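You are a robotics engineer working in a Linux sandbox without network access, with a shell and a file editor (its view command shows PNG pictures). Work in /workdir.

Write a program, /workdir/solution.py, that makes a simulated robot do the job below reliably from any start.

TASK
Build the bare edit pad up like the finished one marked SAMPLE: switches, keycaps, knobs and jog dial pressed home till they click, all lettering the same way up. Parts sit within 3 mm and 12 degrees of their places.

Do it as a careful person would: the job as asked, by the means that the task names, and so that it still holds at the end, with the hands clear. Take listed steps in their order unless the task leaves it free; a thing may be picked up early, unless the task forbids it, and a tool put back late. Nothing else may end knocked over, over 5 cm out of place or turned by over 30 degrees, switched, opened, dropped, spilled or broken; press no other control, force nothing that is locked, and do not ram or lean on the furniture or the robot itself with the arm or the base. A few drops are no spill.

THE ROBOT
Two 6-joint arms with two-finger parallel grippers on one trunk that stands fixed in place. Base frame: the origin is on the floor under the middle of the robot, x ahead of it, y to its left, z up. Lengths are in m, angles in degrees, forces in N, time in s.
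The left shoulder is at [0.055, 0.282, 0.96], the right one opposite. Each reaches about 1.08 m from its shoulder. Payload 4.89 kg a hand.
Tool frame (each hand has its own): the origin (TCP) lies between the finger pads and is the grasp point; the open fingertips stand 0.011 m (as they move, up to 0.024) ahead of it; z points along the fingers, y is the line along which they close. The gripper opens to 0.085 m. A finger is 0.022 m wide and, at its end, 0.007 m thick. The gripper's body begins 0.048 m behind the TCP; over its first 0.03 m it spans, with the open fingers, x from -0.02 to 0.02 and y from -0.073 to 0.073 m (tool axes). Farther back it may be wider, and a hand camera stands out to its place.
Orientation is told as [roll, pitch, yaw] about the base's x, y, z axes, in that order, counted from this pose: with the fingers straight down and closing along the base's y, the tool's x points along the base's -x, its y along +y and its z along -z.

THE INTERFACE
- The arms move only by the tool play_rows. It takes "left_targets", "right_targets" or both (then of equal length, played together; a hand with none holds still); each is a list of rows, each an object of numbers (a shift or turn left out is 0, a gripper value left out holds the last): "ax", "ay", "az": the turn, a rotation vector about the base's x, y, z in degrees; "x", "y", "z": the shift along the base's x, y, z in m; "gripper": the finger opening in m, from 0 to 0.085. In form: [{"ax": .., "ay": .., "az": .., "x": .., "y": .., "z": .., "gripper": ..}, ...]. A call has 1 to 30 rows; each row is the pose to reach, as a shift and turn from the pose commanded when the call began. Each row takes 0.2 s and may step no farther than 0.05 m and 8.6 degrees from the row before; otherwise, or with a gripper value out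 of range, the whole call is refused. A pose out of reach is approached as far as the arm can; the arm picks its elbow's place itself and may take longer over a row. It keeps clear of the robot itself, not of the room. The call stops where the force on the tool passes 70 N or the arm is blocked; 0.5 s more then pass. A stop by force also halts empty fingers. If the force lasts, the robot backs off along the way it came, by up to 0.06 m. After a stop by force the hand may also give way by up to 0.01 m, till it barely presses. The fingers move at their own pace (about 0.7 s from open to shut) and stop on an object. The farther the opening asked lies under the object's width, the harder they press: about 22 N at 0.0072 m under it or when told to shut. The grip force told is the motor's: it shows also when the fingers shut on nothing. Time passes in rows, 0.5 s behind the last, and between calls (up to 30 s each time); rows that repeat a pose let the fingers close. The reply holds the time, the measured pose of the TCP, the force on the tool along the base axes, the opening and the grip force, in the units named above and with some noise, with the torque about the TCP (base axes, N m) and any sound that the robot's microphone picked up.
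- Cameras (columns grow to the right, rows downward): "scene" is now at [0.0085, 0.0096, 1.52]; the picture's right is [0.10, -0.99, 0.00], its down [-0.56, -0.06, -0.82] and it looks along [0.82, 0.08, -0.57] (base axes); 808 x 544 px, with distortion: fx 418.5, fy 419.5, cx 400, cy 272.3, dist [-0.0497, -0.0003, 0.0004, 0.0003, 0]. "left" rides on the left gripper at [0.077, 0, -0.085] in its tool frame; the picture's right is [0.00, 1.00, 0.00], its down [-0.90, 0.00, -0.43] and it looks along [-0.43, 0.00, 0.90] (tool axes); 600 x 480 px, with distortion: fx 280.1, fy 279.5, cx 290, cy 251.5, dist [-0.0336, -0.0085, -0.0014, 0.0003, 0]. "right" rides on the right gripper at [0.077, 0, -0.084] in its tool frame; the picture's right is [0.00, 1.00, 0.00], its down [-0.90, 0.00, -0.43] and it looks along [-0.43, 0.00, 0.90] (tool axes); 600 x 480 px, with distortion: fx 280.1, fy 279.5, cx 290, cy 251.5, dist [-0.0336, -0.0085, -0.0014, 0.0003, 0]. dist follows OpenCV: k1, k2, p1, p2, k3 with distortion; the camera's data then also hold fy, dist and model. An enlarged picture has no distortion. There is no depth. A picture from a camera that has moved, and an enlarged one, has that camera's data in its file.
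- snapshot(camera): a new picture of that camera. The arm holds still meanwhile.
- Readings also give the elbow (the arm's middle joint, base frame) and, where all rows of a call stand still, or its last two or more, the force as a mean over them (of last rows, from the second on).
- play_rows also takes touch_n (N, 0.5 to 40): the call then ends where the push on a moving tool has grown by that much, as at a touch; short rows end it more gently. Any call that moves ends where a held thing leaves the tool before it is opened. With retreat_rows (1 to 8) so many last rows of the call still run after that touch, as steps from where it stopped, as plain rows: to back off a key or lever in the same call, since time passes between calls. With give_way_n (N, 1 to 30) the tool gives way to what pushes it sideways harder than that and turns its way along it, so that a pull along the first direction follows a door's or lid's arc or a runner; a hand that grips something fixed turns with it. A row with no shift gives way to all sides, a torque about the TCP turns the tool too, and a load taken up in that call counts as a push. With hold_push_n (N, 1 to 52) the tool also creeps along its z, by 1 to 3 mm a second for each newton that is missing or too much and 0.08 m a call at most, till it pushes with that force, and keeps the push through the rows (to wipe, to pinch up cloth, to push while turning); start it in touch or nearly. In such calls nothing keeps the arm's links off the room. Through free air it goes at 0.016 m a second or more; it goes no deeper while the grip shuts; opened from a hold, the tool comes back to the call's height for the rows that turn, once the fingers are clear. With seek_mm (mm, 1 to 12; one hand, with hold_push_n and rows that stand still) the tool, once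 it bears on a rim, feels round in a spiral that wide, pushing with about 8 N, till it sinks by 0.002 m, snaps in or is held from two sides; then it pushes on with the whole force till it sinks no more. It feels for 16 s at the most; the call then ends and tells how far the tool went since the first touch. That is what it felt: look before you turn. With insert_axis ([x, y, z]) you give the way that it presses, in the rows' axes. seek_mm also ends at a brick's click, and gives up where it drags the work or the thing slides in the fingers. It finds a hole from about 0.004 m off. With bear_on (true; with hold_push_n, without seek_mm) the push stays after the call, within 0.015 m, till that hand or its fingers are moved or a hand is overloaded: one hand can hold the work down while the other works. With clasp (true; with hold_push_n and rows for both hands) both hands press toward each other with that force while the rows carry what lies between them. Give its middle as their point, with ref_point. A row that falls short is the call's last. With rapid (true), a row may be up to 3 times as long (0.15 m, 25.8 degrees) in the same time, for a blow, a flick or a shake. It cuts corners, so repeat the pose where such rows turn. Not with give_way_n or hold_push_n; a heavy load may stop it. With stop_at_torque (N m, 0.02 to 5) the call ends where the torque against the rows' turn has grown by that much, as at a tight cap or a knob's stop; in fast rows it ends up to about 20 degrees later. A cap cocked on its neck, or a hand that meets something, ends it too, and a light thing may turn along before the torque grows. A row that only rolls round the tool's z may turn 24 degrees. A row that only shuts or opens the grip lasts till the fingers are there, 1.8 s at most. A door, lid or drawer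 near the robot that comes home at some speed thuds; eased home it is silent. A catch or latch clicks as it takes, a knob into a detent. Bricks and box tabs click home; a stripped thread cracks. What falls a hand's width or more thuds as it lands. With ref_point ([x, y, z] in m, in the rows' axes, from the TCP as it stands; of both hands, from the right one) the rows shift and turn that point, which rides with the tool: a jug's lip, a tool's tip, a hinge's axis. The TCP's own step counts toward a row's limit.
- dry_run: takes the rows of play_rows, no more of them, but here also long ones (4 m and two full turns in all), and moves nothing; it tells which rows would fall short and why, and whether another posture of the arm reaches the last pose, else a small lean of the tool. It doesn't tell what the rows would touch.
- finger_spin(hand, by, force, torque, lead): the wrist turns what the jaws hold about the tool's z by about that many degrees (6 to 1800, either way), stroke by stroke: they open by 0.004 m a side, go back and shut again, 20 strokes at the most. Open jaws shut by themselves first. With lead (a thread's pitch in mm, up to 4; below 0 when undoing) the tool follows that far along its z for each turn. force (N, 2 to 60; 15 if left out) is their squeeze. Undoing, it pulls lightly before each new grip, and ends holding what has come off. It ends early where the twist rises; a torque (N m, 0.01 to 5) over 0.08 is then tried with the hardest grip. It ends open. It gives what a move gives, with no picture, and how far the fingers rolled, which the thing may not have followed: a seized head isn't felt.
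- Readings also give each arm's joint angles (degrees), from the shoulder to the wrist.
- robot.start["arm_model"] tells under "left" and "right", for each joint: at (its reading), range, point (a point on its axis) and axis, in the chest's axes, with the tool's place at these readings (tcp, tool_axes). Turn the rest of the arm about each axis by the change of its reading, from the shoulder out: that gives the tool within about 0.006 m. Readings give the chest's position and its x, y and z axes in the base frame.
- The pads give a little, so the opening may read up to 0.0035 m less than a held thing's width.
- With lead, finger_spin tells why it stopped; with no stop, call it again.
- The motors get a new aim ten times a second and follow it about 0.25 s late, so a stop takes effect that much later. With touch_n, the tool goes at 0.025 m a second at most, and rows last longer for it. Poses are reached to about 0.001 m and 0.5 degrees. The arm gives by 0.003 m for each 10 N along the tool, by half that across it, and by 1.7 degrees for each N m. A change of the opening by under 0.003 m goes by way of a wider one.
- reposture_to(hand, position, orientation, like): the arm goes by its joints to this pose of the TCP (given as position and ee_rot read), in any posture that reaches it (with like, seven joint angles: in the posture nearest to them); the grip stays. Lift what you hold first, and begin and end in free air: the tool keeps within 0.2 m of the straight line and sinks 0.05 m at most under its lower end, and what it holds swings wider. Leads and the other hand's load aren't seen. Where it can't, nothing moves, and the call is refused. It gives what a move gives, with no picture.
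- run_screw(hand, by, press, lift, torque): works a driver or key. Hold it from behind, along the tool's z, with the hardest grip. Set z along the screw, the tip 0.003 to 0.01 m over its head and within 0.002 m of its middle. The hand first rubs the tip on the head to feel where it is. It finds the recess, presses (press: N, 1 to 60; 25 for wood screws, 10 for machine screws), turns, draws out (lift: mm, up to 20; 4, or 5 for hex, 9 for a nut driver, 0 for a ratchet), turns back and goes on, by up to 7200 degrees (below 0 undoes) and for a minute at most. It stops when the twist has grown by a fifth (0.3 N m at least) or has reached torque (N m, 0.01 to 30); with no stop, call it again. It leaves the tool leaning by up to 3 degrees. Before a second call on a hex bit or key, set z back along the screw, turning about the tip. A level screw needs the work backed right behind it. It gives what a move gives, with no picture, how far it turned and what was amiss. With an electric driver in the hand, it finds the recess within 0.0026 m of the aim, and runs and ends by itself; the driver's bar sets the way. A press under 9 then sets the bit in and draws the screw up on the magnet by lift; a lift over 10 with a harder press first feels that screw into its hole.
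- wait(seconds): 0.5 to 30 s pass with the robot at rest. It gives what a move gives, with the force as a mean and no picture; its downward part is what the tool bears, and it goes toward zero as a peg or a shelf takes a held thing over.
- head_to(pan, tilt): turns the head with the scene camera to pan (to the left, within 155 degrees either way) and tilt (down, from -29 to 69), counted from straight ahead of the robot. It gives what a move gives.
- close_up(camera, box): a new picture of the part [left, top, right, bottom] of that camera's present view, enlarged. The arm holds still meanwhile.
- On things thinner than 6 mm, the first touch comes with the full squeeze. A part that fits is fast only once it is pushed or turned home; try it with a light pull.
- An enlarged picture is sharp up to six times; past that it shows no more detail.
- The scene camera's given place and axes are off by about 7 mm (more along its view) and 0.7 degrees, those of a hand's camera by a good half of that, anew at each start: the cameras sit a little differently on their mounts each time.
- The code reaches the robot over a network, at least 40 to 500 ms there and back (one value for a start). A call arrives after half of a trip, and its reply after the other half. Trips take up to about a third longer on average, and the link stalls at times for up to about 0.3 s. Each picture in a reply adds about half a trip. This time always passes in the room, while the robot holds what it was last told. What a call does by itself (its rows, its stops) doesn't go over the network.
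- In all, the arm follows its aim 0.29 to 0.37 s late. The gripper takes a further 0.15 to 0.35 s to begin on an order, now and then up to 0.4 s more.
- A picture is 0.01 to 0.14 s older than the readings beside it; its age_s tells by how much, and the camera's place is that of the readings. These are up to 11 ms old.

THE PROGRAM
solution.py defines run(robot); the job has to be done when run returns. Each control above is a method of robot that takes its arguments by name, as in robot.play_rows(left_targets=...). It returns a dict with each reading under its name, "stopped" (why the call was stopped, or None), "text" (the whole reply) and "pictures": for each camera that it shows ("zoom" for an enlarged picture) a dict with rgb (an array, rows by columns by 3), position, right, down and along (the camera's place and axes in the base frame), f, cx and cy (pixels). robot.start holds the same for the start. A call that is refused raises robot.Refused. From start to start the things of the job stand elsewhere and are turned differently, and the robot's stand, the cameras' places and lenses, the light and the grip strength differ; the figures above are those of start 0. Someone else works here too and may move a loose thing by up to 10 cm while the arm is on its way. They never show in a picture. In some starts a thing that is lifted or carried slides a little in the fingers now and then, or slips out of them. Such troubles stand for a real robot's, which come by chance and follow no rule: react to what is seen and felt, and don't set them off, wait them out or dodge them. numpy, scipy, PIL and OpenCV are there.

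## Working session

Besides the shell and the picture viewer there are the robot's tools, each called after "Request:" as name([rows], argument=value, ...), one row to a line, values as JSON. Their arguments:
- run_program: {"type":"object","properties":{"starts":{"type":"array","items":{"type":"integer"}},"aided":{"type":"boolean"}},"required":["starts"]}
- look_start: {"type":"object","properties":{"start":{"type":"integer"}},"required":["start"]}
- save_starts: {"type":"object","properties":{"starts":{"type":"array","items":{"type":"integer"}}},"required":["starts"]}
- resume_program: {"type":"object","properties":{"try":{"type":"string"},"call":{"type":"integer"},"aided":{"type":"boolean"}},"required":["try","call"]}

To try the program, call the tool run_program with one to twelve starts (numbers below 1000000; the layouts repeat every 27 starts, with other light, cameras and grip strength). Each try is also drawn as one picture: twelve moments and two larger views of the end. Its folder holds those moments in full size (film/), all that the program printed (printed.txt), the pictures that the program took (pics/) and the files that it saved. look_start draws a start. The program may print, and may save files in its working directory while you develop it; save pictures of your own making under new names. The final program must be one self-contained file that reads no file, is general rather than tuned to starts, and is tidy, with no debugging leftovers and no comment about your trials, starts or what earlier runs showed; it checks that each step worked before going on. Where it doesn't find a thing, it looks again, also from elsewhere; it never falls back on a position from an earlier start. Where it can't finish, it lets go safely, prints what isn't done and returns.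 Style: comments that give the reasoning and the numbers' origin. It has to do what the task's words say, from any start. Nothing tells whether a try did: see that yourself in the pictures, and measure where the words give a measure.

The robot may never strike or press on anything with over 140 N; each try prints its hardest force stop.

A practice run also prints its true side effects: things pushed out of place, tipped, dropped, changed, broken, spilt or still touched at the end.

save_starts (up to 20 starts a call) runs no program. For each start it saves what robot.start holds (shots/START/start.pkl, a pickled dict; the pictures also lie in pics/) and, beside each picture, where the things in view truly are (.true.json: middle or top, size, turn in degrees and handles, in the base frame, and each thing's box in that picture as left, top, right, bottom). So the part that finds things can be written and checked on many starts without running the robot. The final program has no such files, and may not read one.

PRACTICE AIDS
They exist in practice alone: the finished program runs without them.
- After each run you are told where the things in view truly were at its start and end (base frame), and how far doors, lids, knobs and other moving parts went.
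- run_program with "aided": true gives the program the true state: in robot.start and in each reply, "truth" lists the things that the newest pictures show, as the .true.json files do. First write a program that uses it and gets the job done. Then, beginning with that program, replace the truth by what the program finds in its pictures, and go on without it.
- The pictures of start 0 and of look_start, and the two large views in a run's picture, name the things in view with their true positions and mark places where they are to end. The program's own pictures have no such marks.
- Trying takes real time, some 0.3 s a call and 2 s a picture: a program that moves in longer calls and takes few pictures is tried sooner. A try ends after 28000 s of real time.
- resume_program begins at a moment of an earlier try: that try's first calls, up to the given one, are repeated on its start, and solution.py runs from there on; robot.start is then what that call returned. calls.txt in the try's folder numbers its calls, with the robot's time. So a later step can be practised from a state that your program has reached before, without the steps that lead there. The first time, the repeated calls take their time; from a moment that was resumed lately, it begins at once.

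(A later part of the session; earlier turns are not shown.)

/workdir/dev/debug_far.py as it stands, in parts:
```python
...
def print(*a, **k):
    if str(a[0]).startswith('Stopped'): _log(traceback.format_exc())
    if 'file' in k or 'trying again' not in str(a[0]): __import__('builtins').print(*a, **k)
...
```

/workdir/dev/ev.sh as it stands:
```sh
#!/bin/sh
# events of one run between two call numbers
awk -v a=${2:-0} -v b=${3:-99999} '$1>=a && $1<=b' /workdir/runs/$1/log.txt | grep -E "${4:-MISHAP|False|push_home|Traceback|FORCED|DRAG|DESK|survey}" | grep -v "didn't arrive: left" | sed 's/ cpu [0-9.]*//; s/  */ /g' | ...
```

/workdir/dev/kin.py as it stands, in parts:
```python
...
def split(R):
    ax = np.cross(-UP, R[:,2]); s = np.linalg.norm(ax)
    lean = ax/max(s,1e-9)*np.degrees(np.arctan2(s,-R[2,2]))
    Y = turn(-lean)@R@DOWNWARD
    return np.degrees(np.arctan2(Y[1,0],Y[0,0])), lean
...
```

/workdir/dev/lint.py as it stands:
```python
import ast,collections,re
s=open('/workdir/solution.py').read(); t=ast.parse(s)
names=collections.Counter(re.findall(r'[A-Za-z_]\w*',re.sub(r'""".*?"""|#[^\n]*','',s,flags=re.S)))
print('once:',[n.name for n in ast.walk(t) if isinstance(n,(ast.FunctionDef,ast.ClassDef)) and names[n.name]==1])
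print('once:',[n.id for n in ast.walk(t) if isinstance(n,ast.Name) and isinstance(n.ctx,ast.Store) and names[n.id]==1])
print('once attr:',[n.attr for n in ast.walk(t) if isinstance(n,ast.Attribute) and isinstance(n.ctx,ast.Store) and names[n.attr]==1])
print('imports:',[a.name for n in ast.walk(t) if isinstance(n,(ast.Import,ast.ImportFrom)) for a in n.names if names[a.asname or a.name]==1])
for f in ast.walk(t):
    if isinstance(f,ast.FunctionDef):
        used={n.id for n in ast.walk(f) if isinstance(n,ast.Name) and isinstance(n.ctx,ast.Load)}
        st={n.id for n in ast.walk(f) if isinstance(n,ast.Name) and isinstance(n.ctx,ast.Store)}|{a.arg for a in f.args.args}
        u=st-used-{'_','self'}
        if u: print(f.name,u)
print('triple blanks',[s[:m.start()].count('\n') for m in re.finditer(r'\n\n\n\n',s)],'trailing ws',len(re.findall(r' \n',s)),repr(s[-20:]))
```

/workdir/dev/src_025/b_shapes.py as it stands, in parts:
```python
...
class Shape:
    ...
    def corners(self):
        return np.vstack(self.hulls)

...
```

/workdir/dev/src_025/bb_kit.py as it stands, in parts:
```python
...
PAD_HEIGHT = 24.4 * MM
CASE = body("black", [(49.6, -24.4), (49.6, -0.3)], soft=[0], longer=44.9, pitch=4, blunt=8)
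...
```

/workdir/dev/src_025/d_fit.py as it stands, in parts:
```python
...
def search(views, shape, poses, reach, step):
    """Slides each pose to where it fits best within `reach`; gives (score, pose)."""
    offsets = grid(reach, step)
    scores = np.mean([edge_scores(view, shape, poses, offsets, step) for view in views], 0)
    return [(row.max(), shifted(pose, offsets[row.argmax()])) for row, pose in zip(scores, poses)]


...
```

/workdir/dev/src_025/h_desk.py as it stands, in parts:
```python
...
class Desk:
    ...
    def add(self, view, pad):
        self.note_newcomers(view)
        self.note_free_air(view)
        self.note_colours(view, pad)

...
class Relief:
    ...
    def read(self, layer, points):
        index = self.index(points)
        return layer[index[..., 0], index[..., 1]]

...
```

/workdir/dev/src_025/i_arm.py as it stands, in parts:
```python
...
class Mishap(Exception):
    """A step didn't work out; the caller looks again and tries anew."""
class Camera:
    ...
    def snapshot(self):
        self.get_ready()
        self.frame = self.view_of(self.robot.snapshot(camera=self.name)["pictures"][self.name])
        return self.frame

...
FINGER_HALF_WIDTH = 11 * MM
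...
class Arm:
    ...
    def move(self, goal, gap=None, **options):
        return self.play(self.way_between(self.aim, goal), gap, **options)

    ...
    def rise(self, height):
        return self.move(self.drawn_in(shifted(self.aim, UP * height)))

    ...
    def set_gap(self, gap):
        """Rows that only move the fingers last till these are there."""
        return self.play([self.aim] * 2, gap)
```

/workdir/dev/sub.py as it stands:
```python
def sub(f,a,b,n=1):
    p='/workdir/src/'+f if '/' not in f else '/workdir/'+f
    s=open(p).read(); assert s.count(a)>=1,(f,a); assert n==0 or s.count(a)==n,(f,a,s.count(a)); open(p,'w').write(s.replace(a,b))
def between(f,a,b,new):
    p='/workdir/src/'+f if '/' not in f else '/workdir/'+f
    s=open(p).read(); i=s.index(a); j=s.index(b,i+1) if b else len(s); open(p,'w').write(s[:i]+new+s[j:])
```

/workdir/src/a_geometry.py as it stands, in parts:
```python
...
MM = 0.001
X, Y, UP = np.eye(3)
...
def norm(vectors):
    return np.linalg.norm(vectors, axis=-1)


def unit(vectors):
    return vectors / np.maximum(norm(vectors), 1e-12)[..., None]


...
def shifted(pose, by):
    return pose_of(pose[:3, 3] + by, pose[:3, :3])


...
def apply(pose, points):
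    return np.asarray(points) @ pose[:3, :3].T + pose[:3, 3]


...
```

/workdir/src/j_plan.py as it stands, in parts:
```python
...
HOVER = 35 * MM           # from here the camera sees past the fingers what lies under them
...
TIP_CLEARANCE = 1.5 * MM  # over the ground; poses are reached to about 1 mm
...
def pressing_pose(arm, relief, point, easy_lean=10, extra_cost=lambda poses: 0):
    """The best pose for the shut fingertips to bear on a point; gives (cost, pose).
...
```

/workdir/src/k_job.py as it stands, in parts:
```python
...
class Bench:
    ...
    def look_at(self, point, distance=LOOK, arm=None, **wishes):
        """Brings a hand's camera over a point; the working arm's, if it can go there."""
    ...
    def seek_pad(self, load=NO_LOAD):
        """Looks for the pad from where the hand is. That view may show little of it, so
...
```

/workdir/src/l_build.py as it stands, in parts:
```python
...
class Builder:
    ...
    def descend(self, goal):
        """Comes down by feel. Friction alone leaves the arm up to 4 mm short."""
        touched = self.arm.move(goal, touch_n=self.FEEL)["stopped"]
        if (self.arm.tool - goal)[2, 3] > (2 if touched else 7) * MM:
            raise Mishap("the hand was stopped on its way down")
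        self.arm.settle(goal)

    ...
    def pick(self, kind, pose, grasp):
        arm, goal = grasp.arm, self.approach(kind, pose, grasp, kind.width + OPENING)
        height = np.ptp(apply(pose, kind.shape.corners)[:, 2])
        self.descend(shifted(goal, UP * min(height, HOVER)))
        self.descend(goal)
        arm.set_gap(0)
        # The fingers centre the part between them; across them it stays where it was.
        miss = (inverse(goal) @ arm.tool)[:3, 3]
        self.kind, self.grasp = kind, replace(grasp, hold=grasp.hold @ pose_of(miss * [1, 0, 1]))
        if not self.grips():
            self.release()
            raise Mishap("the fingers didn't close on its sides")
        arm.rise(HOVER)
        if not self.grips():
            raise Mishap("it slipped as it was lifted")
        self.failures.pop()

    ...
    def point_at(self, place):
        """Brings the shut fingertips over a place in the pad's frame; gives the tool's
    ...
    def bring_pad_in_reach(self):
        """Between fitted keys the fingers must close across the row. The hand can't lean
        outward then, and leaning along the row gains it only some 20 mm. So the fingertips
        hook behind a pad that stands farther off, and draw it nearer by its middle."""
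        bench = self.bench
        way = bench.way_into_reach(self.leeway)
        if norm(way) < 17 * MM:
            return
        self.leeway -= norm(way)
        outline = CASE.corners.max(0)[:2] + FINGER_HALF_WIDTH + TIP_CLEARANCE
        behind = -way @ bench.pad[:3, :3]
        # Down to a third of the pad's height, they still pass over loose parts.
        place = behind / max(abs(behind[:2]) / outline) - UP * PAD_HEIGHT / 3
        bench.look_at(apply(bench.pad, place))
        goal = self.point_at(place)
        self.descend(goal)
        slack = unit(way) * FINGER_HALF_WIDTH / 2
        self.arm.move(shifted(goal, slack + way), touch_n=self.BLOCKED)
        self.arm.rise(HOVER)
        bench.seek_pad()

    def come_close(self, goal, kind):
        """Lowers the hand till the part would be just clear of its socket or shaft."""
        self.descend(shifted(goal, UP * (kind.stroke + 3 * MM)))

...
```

View /workdir/pics/a.png

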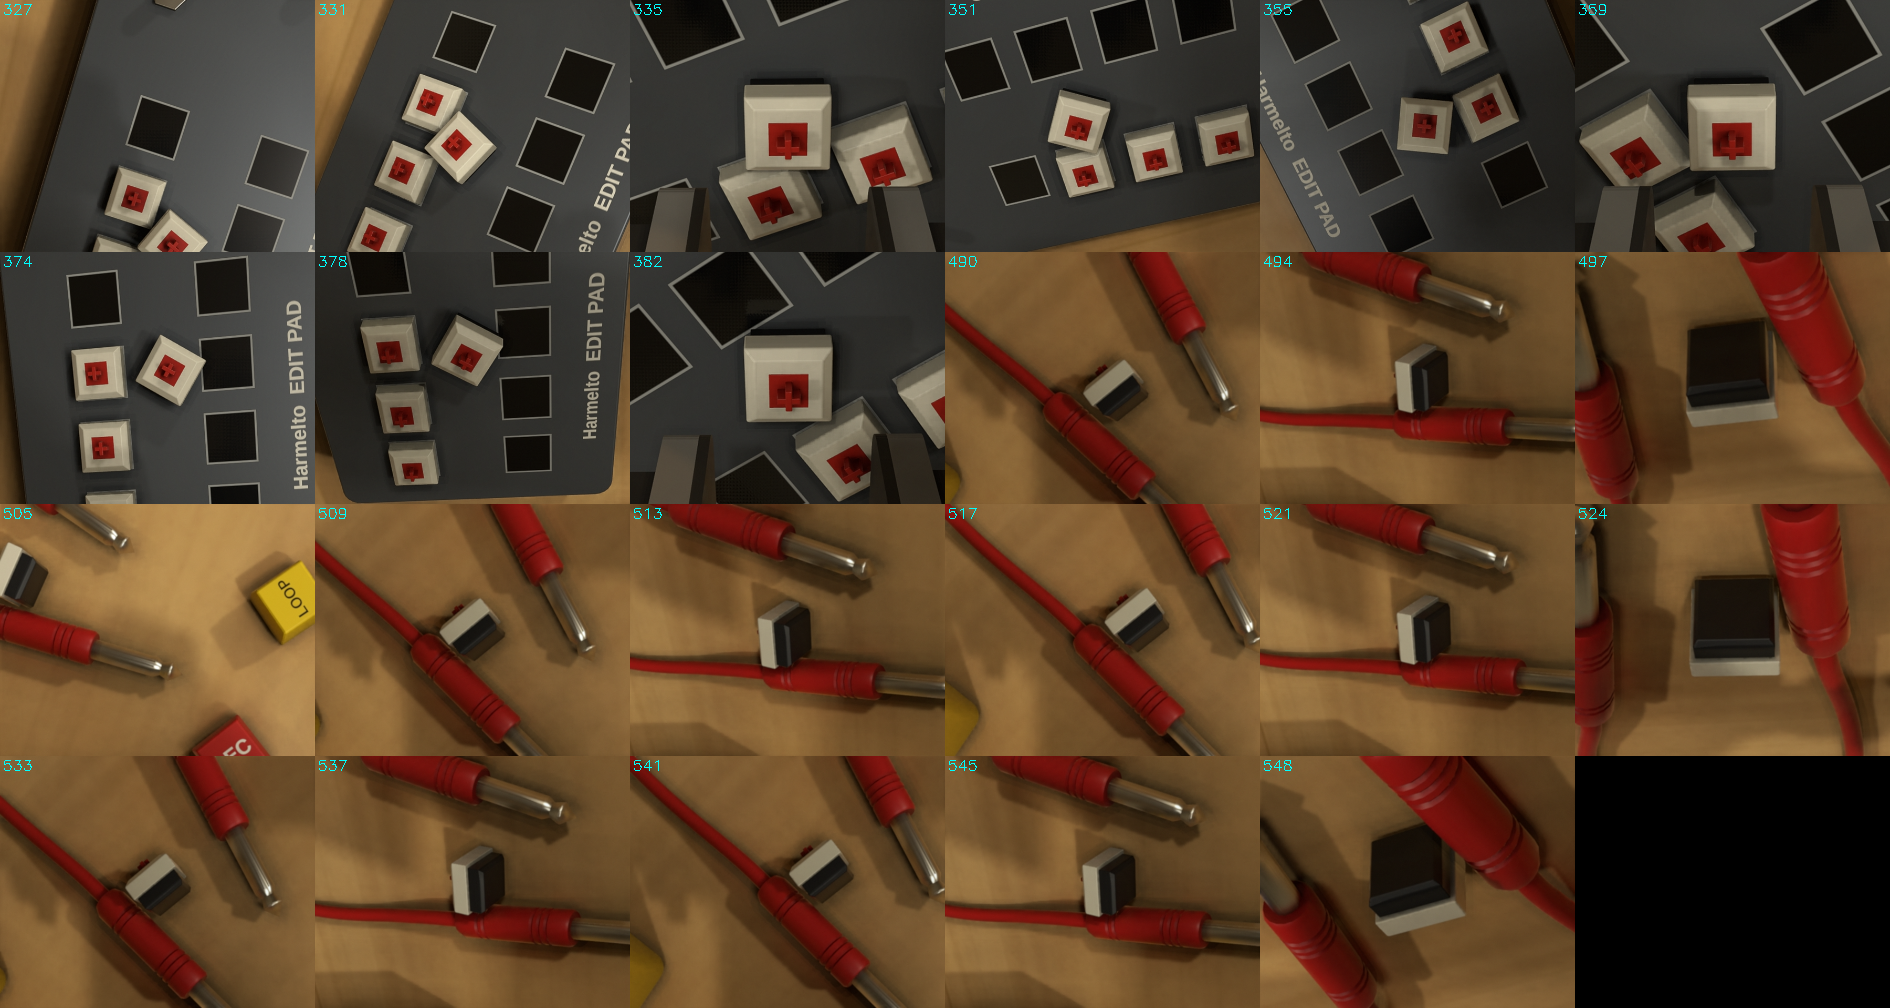

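```bash
cd /workdir && python - <<'EOF'
import glob,re,numpy as np
ok=[];bad=[]
for f in sorted(glob.glob('runs/0[123]*/log.txt')):
    if f<'runs/019': continue
    last=None; fs=False
    for l in open(f):
        m=re.search(r'settle \[(.*?)\] -> \[(.*?)\]',l)
        if m: last=(float(m[1].split()[2]),float(m[2].split()[2])); fs=False
        if 'passed its limit' in l: print('FORCE STOP',f,l[:10],last); fs=True
        if ' picked ' in l: ok.append((last[1],f,l[:30]))
        if "didn't close" in l or 'as it was lifted' in l: bad.append((last[1],f.split('/')[1],l[:4],fs))
z=np.array([o[0] for o in ok]); print(len(z),np.percentile(z,[0,1,50,95,99,100]))
for o in sorted(ok)[-14:]: print(o)
print(sorted(bad))
EOF
```

```text
FORCE STOP runs/030_start134/log.txt  344   462 (2.4, 1.4)
FORCE STOP runs/030_start134/log.txt  367   493 (2.6, 1.5)
1493 [-1.3 -0.8  0.   0.6  0.8  1.9]
(0.8, 'runs/024_start9/log.txt', ' 563   846   picked orange key')
(0.8, 'runs/024_start9/log.txt', '1022  1556   picked knob gap 1')
(0.8, 'runs/028_start127/log.txt', ' 267   442   picked switch gap')
(0.8, 'runs/028_start131/log.txt', ' 325   530   picked switch gap')
(0.8, 'runs/028_start145/log.txt', ' 206   273   picked switch gap')
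(0.9, 'runs/019_start21/log.txt', ' 293   367   picked switch gap')
(0.9, 'runs/019_start21/log.txt', '1061  1417   picked jog dial g')
(0.9, 'runs/020_start26/log.txt', ' 181   317   picked switch gap')
(0.9, 'runs/020_start26/log.txt', ' 681  1203   picked white keyc')
(0.9, 'runs/023_start140/log.txt', ' 765   993   picked knob gap 1')
(0.9, 'runs/028_start145/log.txt', ' 135   180   picked switch gap')
(1.3, 'runs/028_start145/log.txt', '1024  1387   picked knob gap 1')
(1.6, 'runs/023_start136/log.txt', '1122  1627   picked switch gap')
(1.9, 'runs/020_start17/log.txt', ' 569   864   picked switch gap')
[(-0.7, '020_start18', '1759', False), (0.0, '024_start9', ' 271', False), (0.4, '019_start26', ' 284', False), (0.5, '019_start26', ' 245', False), (0.7, '020_start18', '1613', False), (0.7, '022_start121', ' 275', False), (0.9, '022_start124', ' 535', False), (1.4, '030_start134', ' 346', True), (1.5, '030_start134', ' 369', True)]
```

```bash
cd /workdir && cat > /tmp/e.py <<'EOF'
exec(open('/workdir/dev/sub.py').read())
sub('l_build.py', '''        self.descend(goal)
        arm.set_gap(0)
''', '''        self.descend(goal)
        if (arm.tool - goal)[2, 3] > 1.2 * MM:  # a free hand settles to within 0.9 mm
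            raise Mishap("a finger rests on something and would jam")
        arm.set_gap(0)
''')
between('l_build.py', '''        self.leeway -= norm(way)
''', '''    def come_close''', '''        self.leeway -= 5 * MM  # so that attempts in vain come to an end too
        outline = CASE.corners.max(0)[:2] + FINGER_HALF_WIDTH + TIP_CLEARANCE
        behind = -way @ bench.pad[:3, :3]
        # Down by a third of the pad's height, the fingertips still pass over loose parts.
        place = behind / max(abs(behind[:2]) / outline) - UP * PAD_HEIGHT / 3
        point, relief = apply(bench.pad, place), bench.relief()
        arm = min(bench.arms, key=lambda arm: pressing_pose(arm, relief, point)[0])
        bench.desk.add(bench.look_at(point, arm=arm).snapshot(), bench.pad)
        goal = self.point_at(place)
        self.descend(goal)
        self.leeway -= norm(way)
        slack = unit(way) * FINGER_HALF_WIDTH / 2
        arm.move(shifted(goal, slack + way), touch_n=self.BLOCKED)
        arm.rise(HOVER)
        bench.seek_pad()

''')
EOF
python /tmp/e.py; dev/build.sh && python dev/lint.py; awk 'length>100' src/*.py; dev/build.sh dev/debug_far.py; sed -n '/def point_at/,/def come_close/p' src/l_build.py; dev/ev.sh 030_start127 160 185 . 140 | grep -v truth
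```

```text
2317 solution.py
once: ['run', '__add__']
once: []
once attr: []
imports: []
triple blanks [] trailing ws 0 ' pad is built up.")\n'
2429 solution.py
    def point_at(self, place):
        """Brings the shut fingertips over a place in the pad's frame; gives the tool's
        pose with them on it."""
        bench, arm = self.bench, self.arm
        arm.set_gap(0)
        on_pad = self.hover_over_pad(
            lambda: feasible(*pressing_pose(arm, bench.relief(), apply(bench.pad, place))))
        return bench.pad @ on_pad

    def bring_pad_in_reach(self):
        """Between fitted keys the fingers must close across the row. The hand can't lean
        outward then, and leaning along the row gains it only some 20 mm. So the fingertips
        hook behind a pad that stands farther off, and draw it nearer by its middle."""
        bench = self.bench
        way = bench.way_into_reach(self.leeway)
        if norm(way) < 17 * MM:
            return
        self.leeway -= 5 * MM  # so that attempts in vain come to an end too
        outline = CASE.corners.max(0)[:2] + FINGER_HALF_WIDTH + TIP_CLEARANCE
        behind = -way @ bench.pad[:3, :3]
        # Down by a third of the pad's height, the fingertips still pass over loose parts.
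        place = behind / max(abs(behind[:2]) / outline) - UP * PAD_HEIGHT / 3
        point, relief = apply(bench.pad, place), bench.relief()
        arm = min(bench.arms, key=lambda arm: pressing_pose(arm, relief, point)[0])
        bench.desk.add(bench.look_at(point, arm=arm).snapshot(), bench.pad)
        goal = self.point_at(place)
        self.descend(goal)
        self.leeway -= norm(way)
        slack = unit(way) * FINGER_HALF_WIDTH / 2
        arm.move(shifted(goal, slack + way), touch_n=self.BLOCKED)
        arm.rise(HOVER)
        bench.seek_pad()

    def come_close(self, goal, kind):
 160 254 settle [ 0. -0.5 -0.3] -> [ 0. -0.5 -0.3] 0 rot [-0.1 -0.1 0. ]
 161 257 ! play_rows stopped in row 8 (left hand): it sank and bears again, or is held from ['heard: snap']
 161 257 press switch True end [ 0.2 -0.3 0.3] : it sank and bears again, or is held from two 
 165 261 home switch True 165 q 0.89 [-0.8 -0.4 0. ] yaw 0.2 tilt 0.0
 165 261 SEAT 1 switch True
 165 261 way [-28. -13.2 0. ] leeway 40 [886.9 -8.8 804.5] yaw 55.9 tilt 0.0
 170 273 pad 170 True 0.80 moved [-0.6 0.7 0. ] -0.10
 172 278 settle [-0.3 0.8 -0.8] -> [-0.2 -0.3 -0.4] 1 rot [-0.1 -0.2 -0.1]
 173 280 DRAGGED [1.8 0.8 4. ] [7.8, -0.1, 5.0] None
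 176 282 pad 176 False 0.18 moved [0. 0. 0.] 0.00
 176 282 pad 176 False 0.18 moved [0. 0. 0.] 0.00
 179 296 pad 179 True 0.76 moved [-7.5 -0.8 0. ] 3.61
```

Request:
run_program(starts=[145,131], aided=true)

```text
start 145: the program ran to its end; ended at 1397 s after 1059 calls; force stops 0; side effects: none; picture: runs/031_start145/film.png
truly, at the start (base frame, m): bare edit pad middle [0.895, 0.15, 0.798], turned -90.0 degrees; key switch middle [0.947, 0.379, 0.787], turned -162.0 degrees; rec keycap middle [0.796, 0.168, 0.786], turned -174.0 degrees; key switch middle [0.824, 0.265, 0.787], turned -41.0 degrees; play keycap middle [0.831, 0.007, 0.786], turned 130.0 degrees; key switch middle [0.892, 0.555, 0.787], turned -7.0 degrees; stop keycap middle [0.875, -0.13, 0.786], turned -87.0 degrees; key switch middle [0.779, 0.049, 0.787], turned 12.0 degrees; loop keycap middle [0.997, 0.254, 0.786], turned -118.0 degrees; key switch middle [0.804, 0.49, 0.787], turned 141.0 degrees; undo keycap middle [0.984, -0.246, 0.786], turned 163.0 degrees; key switch middle [0.78, 0.223, 0.787], turned 83.0 degrees; mark keycap middle [0.926, -0.272, 0.786], turned 5.0 degrees; key switch middle [0.99, 0.167, 0.787], turned 120.0 degrees; solo keycap middle [0.817, -0.037, 0.786], turned -31.0 degrees; key switch middle [0.811, 0.129, 0.787], turned -106.0 degrees
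truly, at the end (base frame, m): bare edit pad middle [0.906, 0.146, 0.798], turned -96.0 degrees; key switch middle [0.894, 0.221, 0.807], turned 174.0 degrees; rec keycap middle [0.894, 0.221, 0.817], turned -96.0 degrees; key switch middle [0.886, 0.153, 0.807], turned -6.0 degrees; play keycap middle [0.891, 0.199, 0.817], turned -96.0 degrees; key switch middle [0.891, 0.199, 0.807], turned -96.0 degrees; stop keycap middle [0.889, 0.176, 0.817], turned -96.0 degrees; key switch middle [0.929, 0.171, 0.807], turned 84.0 degrees; loop keycap middle [0.886, 0.153, 0.817], turned -96.0 degrees; key switch middle [0.889, 0.176, 0.807], turned 174.0 degrees; undo keycap middle [0.933, 0.217, 0.817], turned -96.0 degrees; key switch middle [0.926, 0.149, 0.807], turned -6.0 degrees; mark keycap middle [0.931, 0.194, 0.817], turned -96.0 degrees; key switch middle [0.931, 0.194, 0.807], turned 174.0 degrees; solo keycap middle [0.929, 0.171, 0.817], turned -96.0 degrees; key switch middle [0.933, 0.217, 0.807], turned -96.0 degrees
The pad is built up.

start 131: the program ran to its end; ended at 1979 s after 1232 calls; force stops 0; side effects: none; picture: runs/031_start131/film.png
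truly, at the start (base frame, m): bare edit pad middle [0.895, 0.1, 0.798], turned -90.0 degrees; key switch middle [0.949, 0.235, 0.787], turned -126.0 degrees; rec keycap middle [0.804, 0.132, 0.786], turned -117.0 degrees; key switch middle [0.877, -0.046, 0.787], turned -121.0 degrees; play keycap middle [0.814, 0.171, 0.786], turned -21.0 degrees; key switch middle [0.907, 0.428, 0.787], turned -169.0 degrees; stop keycap middle [0.814, -0.314, 0.786], turned 70.0 degrees; key switch middle [0.81, -0.039, 0.787], turned -9.0 degrees; loop keycap middle [0.775, -0.067, 0.786], turned -87.0 degrees; undo keycap middle [0.77, -0.218, 0.786], turned 141.0 degrees; key switch middle [0.928, 0.29, 0.787], turned 97.0 degrees; mark keycap middle [0.81, -0.152, 0.786], turned 32.0 degrees; key switch middle [0.767, 0.288, 0.787], turned 154.0 degrees; solo keycap middle [0.819, -0.072, 0.786], turned -91.0 degrees; key switch middle [0.988, -0.002, 0.787], turned -23.0 degrees; save keycap middle [0.986, 0.066, 0.786], turned 124.0 degrees
truly, at the end (base frame, m): bare edit pad middle [0.898, 0.106, 0.798], turned -96.0 degrees; rec keycap middle [0.886, 0.181, 0.817], turned -97.0 degrees; key switch middle [0.926, 0.177, 0.807], turned -96.0 degrees; play keycap middle [0.884, 0.158, 0.817], turned -96.0 degrees; stop keycap middle [0.882, 0.136, 0.817], turned -97.0 degrees; loop keycap middle [0.879, 0.113, 0.817], turned -96.0 degrees; key switch middle [0.919, 0.108, 0.807], turned -6.0 degrees; undo keycap middle [0.926, 0.177, 0.817], turned -97.0 degrees; key switch middle [0.921, 0.131, 0.807], turned -5.0 degrees; mark keycap middle [0.924, 0.154, 0.817], turned -96.0 degrees; solo keycap middle [0.921, 0.131, 0.817], turned -96.0 degrees; save keycap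 middle [0.919, 0.108, 0.817], turned -97.0 degrees; small pad knob middle [0.919, 0.029, 0.814], turned 79.0 degrees; small pad knob middle [0.923, 0.067, 0.814], turned 21.0 degrees; jog dial middle [0.876, 0.053, 0.814], turned 100.0 degrees; f two piano key middle [0.637, -0.567, 0.67], turned to -0.0 degrees (shut 0.0, open 3.0)
truly, parts that move: f two piano key turns from 0 (shut) to 3 (open) degrees: -0 at the start, -0 to -0 on the way, -0 at the end
The pad is built up.
```

```bash
cd /workdir && for s in 145 131; do echo == $s; dev/ev.sh 031_start$s 0 99999 "MISHAP|SEAT.*False|Traceback|DRAG| way |PUSH|moved \[ *-?[0-9][0-9]" 120 | head -30; done
```

```text
== 145
 408 530 grasp blue keycap right DRAG [-48. 0. 0.] slant 20 lean 20 tip [-2. -9.1 14.8] stretch 0.783 roll -120 clash 3.
 476 631 PUSHING AWAY
 476 631 way [ 33. -15. 0.] leeway 40 [894.8 150. 804.2] yaw -90.0 tilt 0.0
 487 646 DRAGGED [-1.5 2.6 2. ] [-9.6, 3.1, 6.0] None
 490 648 pad 490 True 0.71 moved [31.7 -7.7 0. ] -4.45
 514 684 way [-24.8 7.7 0. ] leeway 35 [925.5 141.8 804.2] yaw -95.0 tilt 0.0
 525 706 DRAGGED [ 2.8 -0.1 3.5] [8.0, -2.7, 5.7] None
 528 708 pad 528 True 0.75 moved [-20.1 3.5 0. ] -0.99
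 835 1118 grasp yellow keycap left DRAG [-41.6 24. 0. ] slant 20 lean 20 tip [-8. 4.9 14.8] stretch 0.787 roll -147 clas
 861 1156 MISHAP the hand was stopped on its way down
 870 1164 grasp yellow keycap left DRAG [-30. 0. 0.] slant 10 lean 10 tip [ 5.3 8.3 13.1] stretch 0.778 roll 119 clash 0
== 131
 109 181 PUSHING AWAY
 109 181 way [33. 0. 0.] leeway 40 [894.9 99.8 804.4] yaw -90.1 tilt 0.0
 119 199 DRAGGED [-2.7 -0.3 1.8] [-9.9, 0.8, 5.0] None
 122 202 pad 122 True 0.81 moved [32. -1.3 0. ] -3.03
 161 260 way [-33.9 12.1 0. ] leeway 35 [926.9 98.5 804.4] yaw -93.1 tilt 0.0
 171 281 DRAGGED [ 1.7 -1.1 5. ] [9.7, -2.6, 6.1] None
 174 283 pad 174 True 0.64 moved [-29. 7. 0.] -3.07
 228 368 MISHAP the arm didn't arrive: stopped in row 11 (left hand): the held thing left the tool; the commanded pose i
 269 442 MISHAP it has slipped
 543 885 MISHAP the arm didn't arrive: stopped in row 9 (left hand): the held thing left the tool; the commanded pose is
 683 1115 MISHAP the hand can't get there
 712 1166 MISHAP the hand can't get there
 744 1215 MISHAP the hand can't get there
 773 1261 MISHAP the hand can't get there
 804 1313 MISHAP the hand can't get there
1018 1650 MISHAP the arm didn't arrive: stopped in row 9 (left hand): the held thing left the tool; the commanded pose i
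```

```bash
cd /workdir && ls && ls dev | head -60 && wc -l src/*.py && dev/ev.sh 031_start131 650 840 . 220 | head -120
```

```text
dev
pics
runs
shots
solution.py
src
start0
ba.py
base.py
build.sh
cal.pkl
cal0.pkl
debug.py
debug_exp.py
debug_far.py
ev.sh
exp.py
exp_drag.py
exp_hand.py
kin.py
lint.py
load.py
mkset.py
mock.py
mont.py
odd.sh
reach.py
set.pkl
src_015
src_016
src_019
src_020
src_022
src_023
src_024
src_025
sub.py
t.py
tbehind.py
tcal.py
tcls.py
tcls2.py
tcol.py
tdesk.py
tdim.py
tempty.py
tend.py
tg.py
thook.py
tid.py
tpad.py
tpad2.py
tpad3.py
trank.py
treach.py
treach2.py
treach3.py
tri.py
tsam.py
tsam2.py
tstand.py
tthru.py
xa.py
xb.py
   132 src/a_geometry.py
   105 src/b_shapes.py
   101 src/bb_kit.py
   131 src/c_view.py
   123 src/d_fit.py
   105 src/e_pad.py
   116 src/f_sample.py
   152 src/g_parts.py
   153 src/h_desk.py
   229 src/i_arm.py
   283 src/j_plan.py
   343 src/k_job.py
   344 src/l_build.py
  2317 total
 650 1065 picked orange keycap gap 17.7
 653 1071 truth mark keycap [925. 155. 851.] -97.0 0
 653 1071 pad 653 True 0.72 moved [-0.8 0.3 0. ] -0.15
 656 1077 settle [0.7 0.4 0.1] -> [-0.4 0.5 0.1] 2 rot [-0.1 0. 0.1]
 658 1078 held orange keycap 658 0.63 0.85 [ 0.1 -0.6 -0. ] gap 17.7
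 658 1078 pad 658 True 0.74 moved [ 0.3 -0.1 0. ] 0.16
 661 1082 settle [-1.1 0.6 0.1] -> [0.1 0.6 0. ] 2 rot [-0.1 0. -0.1]
 662 1085 ! play_rows stopped in row 8 (left hand): it sank and bears again, or is held from ['heard: snap']
 662 1085 press orange keycap True end [-0.4 -0.2 -0.1] : it sank and bears again, or is held from two 
 666 1089 home orange keycap True 666 q 0.92 [-0.1 0.3 0. ] yaw -1.2 tilt 0.0
 666 1089 SEAT 9 orange keycap True
 669 1094 truth mark keycap [924. 154. 817.] -97.0 0
 674 1100 id purple keycap [670, 674] [818.1 -71.3 785.6] -> purple keycap q 0.97 [819.1 -72.1 780. ] yaw -91.3 tilt 0.0 0.91 0.26 0.59 0.24
 674 1100 grasp purple keycap left cost 4.8 seat slant 6 lean 6 tip [-2. 0. 2.6] stretch 0.784 roll -69 clash 0.0
 680 1111 settle [ 0.3 0.5 -1.6] -> [ 0.3 -0.4 0.2] 2 rot [ 0.1 -0.1 -0.2]
 681 1112 settle [-0.5 -0.3 -0.3] -> [-0.5 -0.3 -0.3] 0 rot [ 0.1 -0.1 -0.2]
 683 1115 picked purple keycap gap 18.1
 683 1115 MISHAP the hand can't get there
 688 1124 set down [809.6 -28.2 785.7]
 691 1127 truth solo keycap [810. -28. 786.] -91.0 0
 696 1132 id purple keycap [692, 696] [921.1 131.5 809.7] -> switch q 0.34 [924.6 146.6 811.9] yaw -111.9 tilt 90.0
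 696 1132 id purple keycap [692, 696] [921.1 131.5 811.2] -> switch q 0.34 [924.6 146.6 811.9] yaw -111.9 tilt 90.0
 696 1132 nothing purple keycap [921.1 131.5 804.4]
 704 1151 id purple keycap [700, 704] [809.6 -28.2 788.6] -> purple keycap q 0.94 [809.9 -27.9 780. ] yaw -90.1 tilt 0.0 0.91 0.26 0.58 0.24
 704 1151 grasp purple keycap left cost 4.8 seat slant 6 lean 6 tip [-2. 0. 2.6] stretch 0.753 roll -70 clash 0.0
 709 1161 settle [-1. -2.6 -0. ] -> [-0.1 -0.2 0.3] 1 rot [-0. -0.3 -0.1]
 710 1163 settle [-0.2 -0.2 0.3] -> [-0.2 -0.2 0.3] 0 rot [ 0.1 -0.3 -0.1]
 712 1166 picked purple keycap gap 18.1
 712 1166 MISHAP the hand can't get there
 717 1174 set down [811.6 22.8 785.8]
 720 1177 truth solo keycap [811. 23. 786.] -92.0 0
 725 1182 id purple keycap [721, 725] [921.1 131.5 809.7] -> purple keycap q 0.25 [922.1 132.4 811.2] yaw -95.7 tilt 14.3 0.17 0.27 0.18 0.21
 725 1182 id purple keycap [721, 725] [921.1 131.5 811.2] -> purple keycap q 0.17 [921.6 137.6 816.9] yaw -87.0 tilt 36.3 0.13 0.12 0.14 0.17
 725 1182 nothing purple keycap [921.1 131.5 804.4]
 733 1198 id purple keycap [729, 733] [811.6 22.8 785.6] -> purple keycap q 0.92 [811.4 22.7 780. ] yaw -91.9 tilt 0.0 0.91 0.26 0.59 0.23
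 733 1198 grasp purple keycap left cost 4.8 seat slant 6 lean 6 tip [-2. 0. 2.6] stretch 0.731 roll -75 clash 0.4
 740 1209 settle [1.3 0.7 0.7] -> [ 0.2 -0.6 -0.1] 3 rot [ 0.1 -0.2 -0.1]
 742 1212 settle [-1. -0.5 -0.1] -> [ 0.3 -0.4 -0. ] 1 rot [ 0.1 -0.2 -0.1]
 744 1215 picked purple keycap gap 17.6
 744 1215 MISHAP the hand can't get there
 749 1224 set down [811.1 68.8 785.5]
 752 1227 truth solo keycap [811. 69. 786.] -92.0 0
 757 1231 id purple keycap [753, 757] [921.1 131.5 809.7] -> purple keycap q 0.26 [922.1 132.4 811.6] yaw -95.4 tilt 14.3 0.17 0.23 0.17 0.18
 757 1231 id purple keycap [753, 757] [921.1 131.5 811.2] -> purple keycap q 0.21 [920.8 137.4 817.4] yaw 38.1 tilt 102.4 0.16 0.13 0.10 0.11
 757 1231 nothing purple keycap [921.1 131.5 804.4]
 765 1248 id purple keycap [761, 765] [811.1 68.8 785.6] -> purple keycap q 0.93 [811. 69.3 780. ] yaw -91.9 tilt 0.0 0.91 0.25 0.59 0.22
 765 1248 grasp purple keycap left cost 4.8 seat slant 6 lean 6 tip [-2. 0. 2.6] stretch 0.712 roll -78 clash 0.0
 770 1256 settle [ 1.1 1.3 -0.8] -> [-0. 0.5 0.4] 1 rot [ 0.1 -0.3 0.1]
 771 1258 settle [-0. 0.3 0.5] -> [-0. 0.3 0.5] 0 rot [ 0.1 -0.3 0.1]
 773 1261 picked purple keycap gap 17.4
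 773 1261 MISHAP the hand can't get there
 778 1270 set down [809.5 21.3 785.5]
 781 1273 truth solo keycap [809. 21. 786.] -92.0 0
 786 1278 id purple keycap [782, 786] [921.1 131.5 809.7] -> none q 0.00
 786 1278 id purple keycap [782, 786] [921.1 131.5 811.2] -> none q 0.00
 786 1278 nothing purple keycap [921.1 131.5 804.4]
 794 1294 id purple keycap [790, 794] [809.5 21.3 788.6] -> purple keycap q 0.97 [809.2 20.9 780. ] yaw -91.4 tilt 0.0 0.91 0.26 0.59 0.24
 794 1294 grasp purple keycap left cost 4.8 seat slant 6 lean 6 tip [-2. 0. 2.6] stretch 0.730 roll -74 clash 0.0
 799 1305 settle [0.6 0.7 0.9] -> [-0.4 0.4 -0.1] 1 rot [-0. -0.1 -0.1]
 802 1310 settle [-0.6 0.6 0.5] -> [ 0.3 -0.3 -0.4] 2 rot [-0. -0.1 -0.1]
 804 1313 picked purple keycap gap 17.7
 804 1313 MISHAP the hand can't get there
 809 1321 set down [811.2 -28. 785.5]
 812 1324 truth solo keycap [813. -28. 786.] -92.0 0
 817 1330 id purple keycap [813, 817] [921.1 131.5 809.7] -> none q 0.00
 817 1330 id purple keycap [813, 817] [921.1 131.5 811.2] -> none q 0.00
 817 1330 nothing purple keycap [921.1 131.5 804.4]
 825 1344 id purple keycap [821, 825] [812.7 -28. 785.6] -> purple keycap q 0.92 [813. -28. 780.] yaw -91.3 tilt 0.0 0.91 0.26 0.58 0.24
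 825 1344 grasp purple keycap left cost 4.8 seat slant 6 lean 6 tip [-2. 0. 2.6] stretch 0.756 roll -71 clash 0.0
 832 1357 settle [ 0.3 -1.2 -0.6] -> [0.7 0.8 0.7] 3 rot [-0. -0.1 0.3]
 833 1358 settle [0.3 0.5 0.4] -> [0.3 0.5 0.4] 0 rot [-0. -0.1 0.3]
 835 1361 picked purple keycap gap 17.4
 838 1366 truth solo keycap [921. 131. 852.] -96.0 0
 838 1366 pad 838 True 0.71 moved [-0.2 0. 0. ] -0.18
 840 1371 settle [-0.3 0.1 2. ] -> [-0.2 -0.1 -0.1] 1 rot [-0.1 0. -0.2]
```

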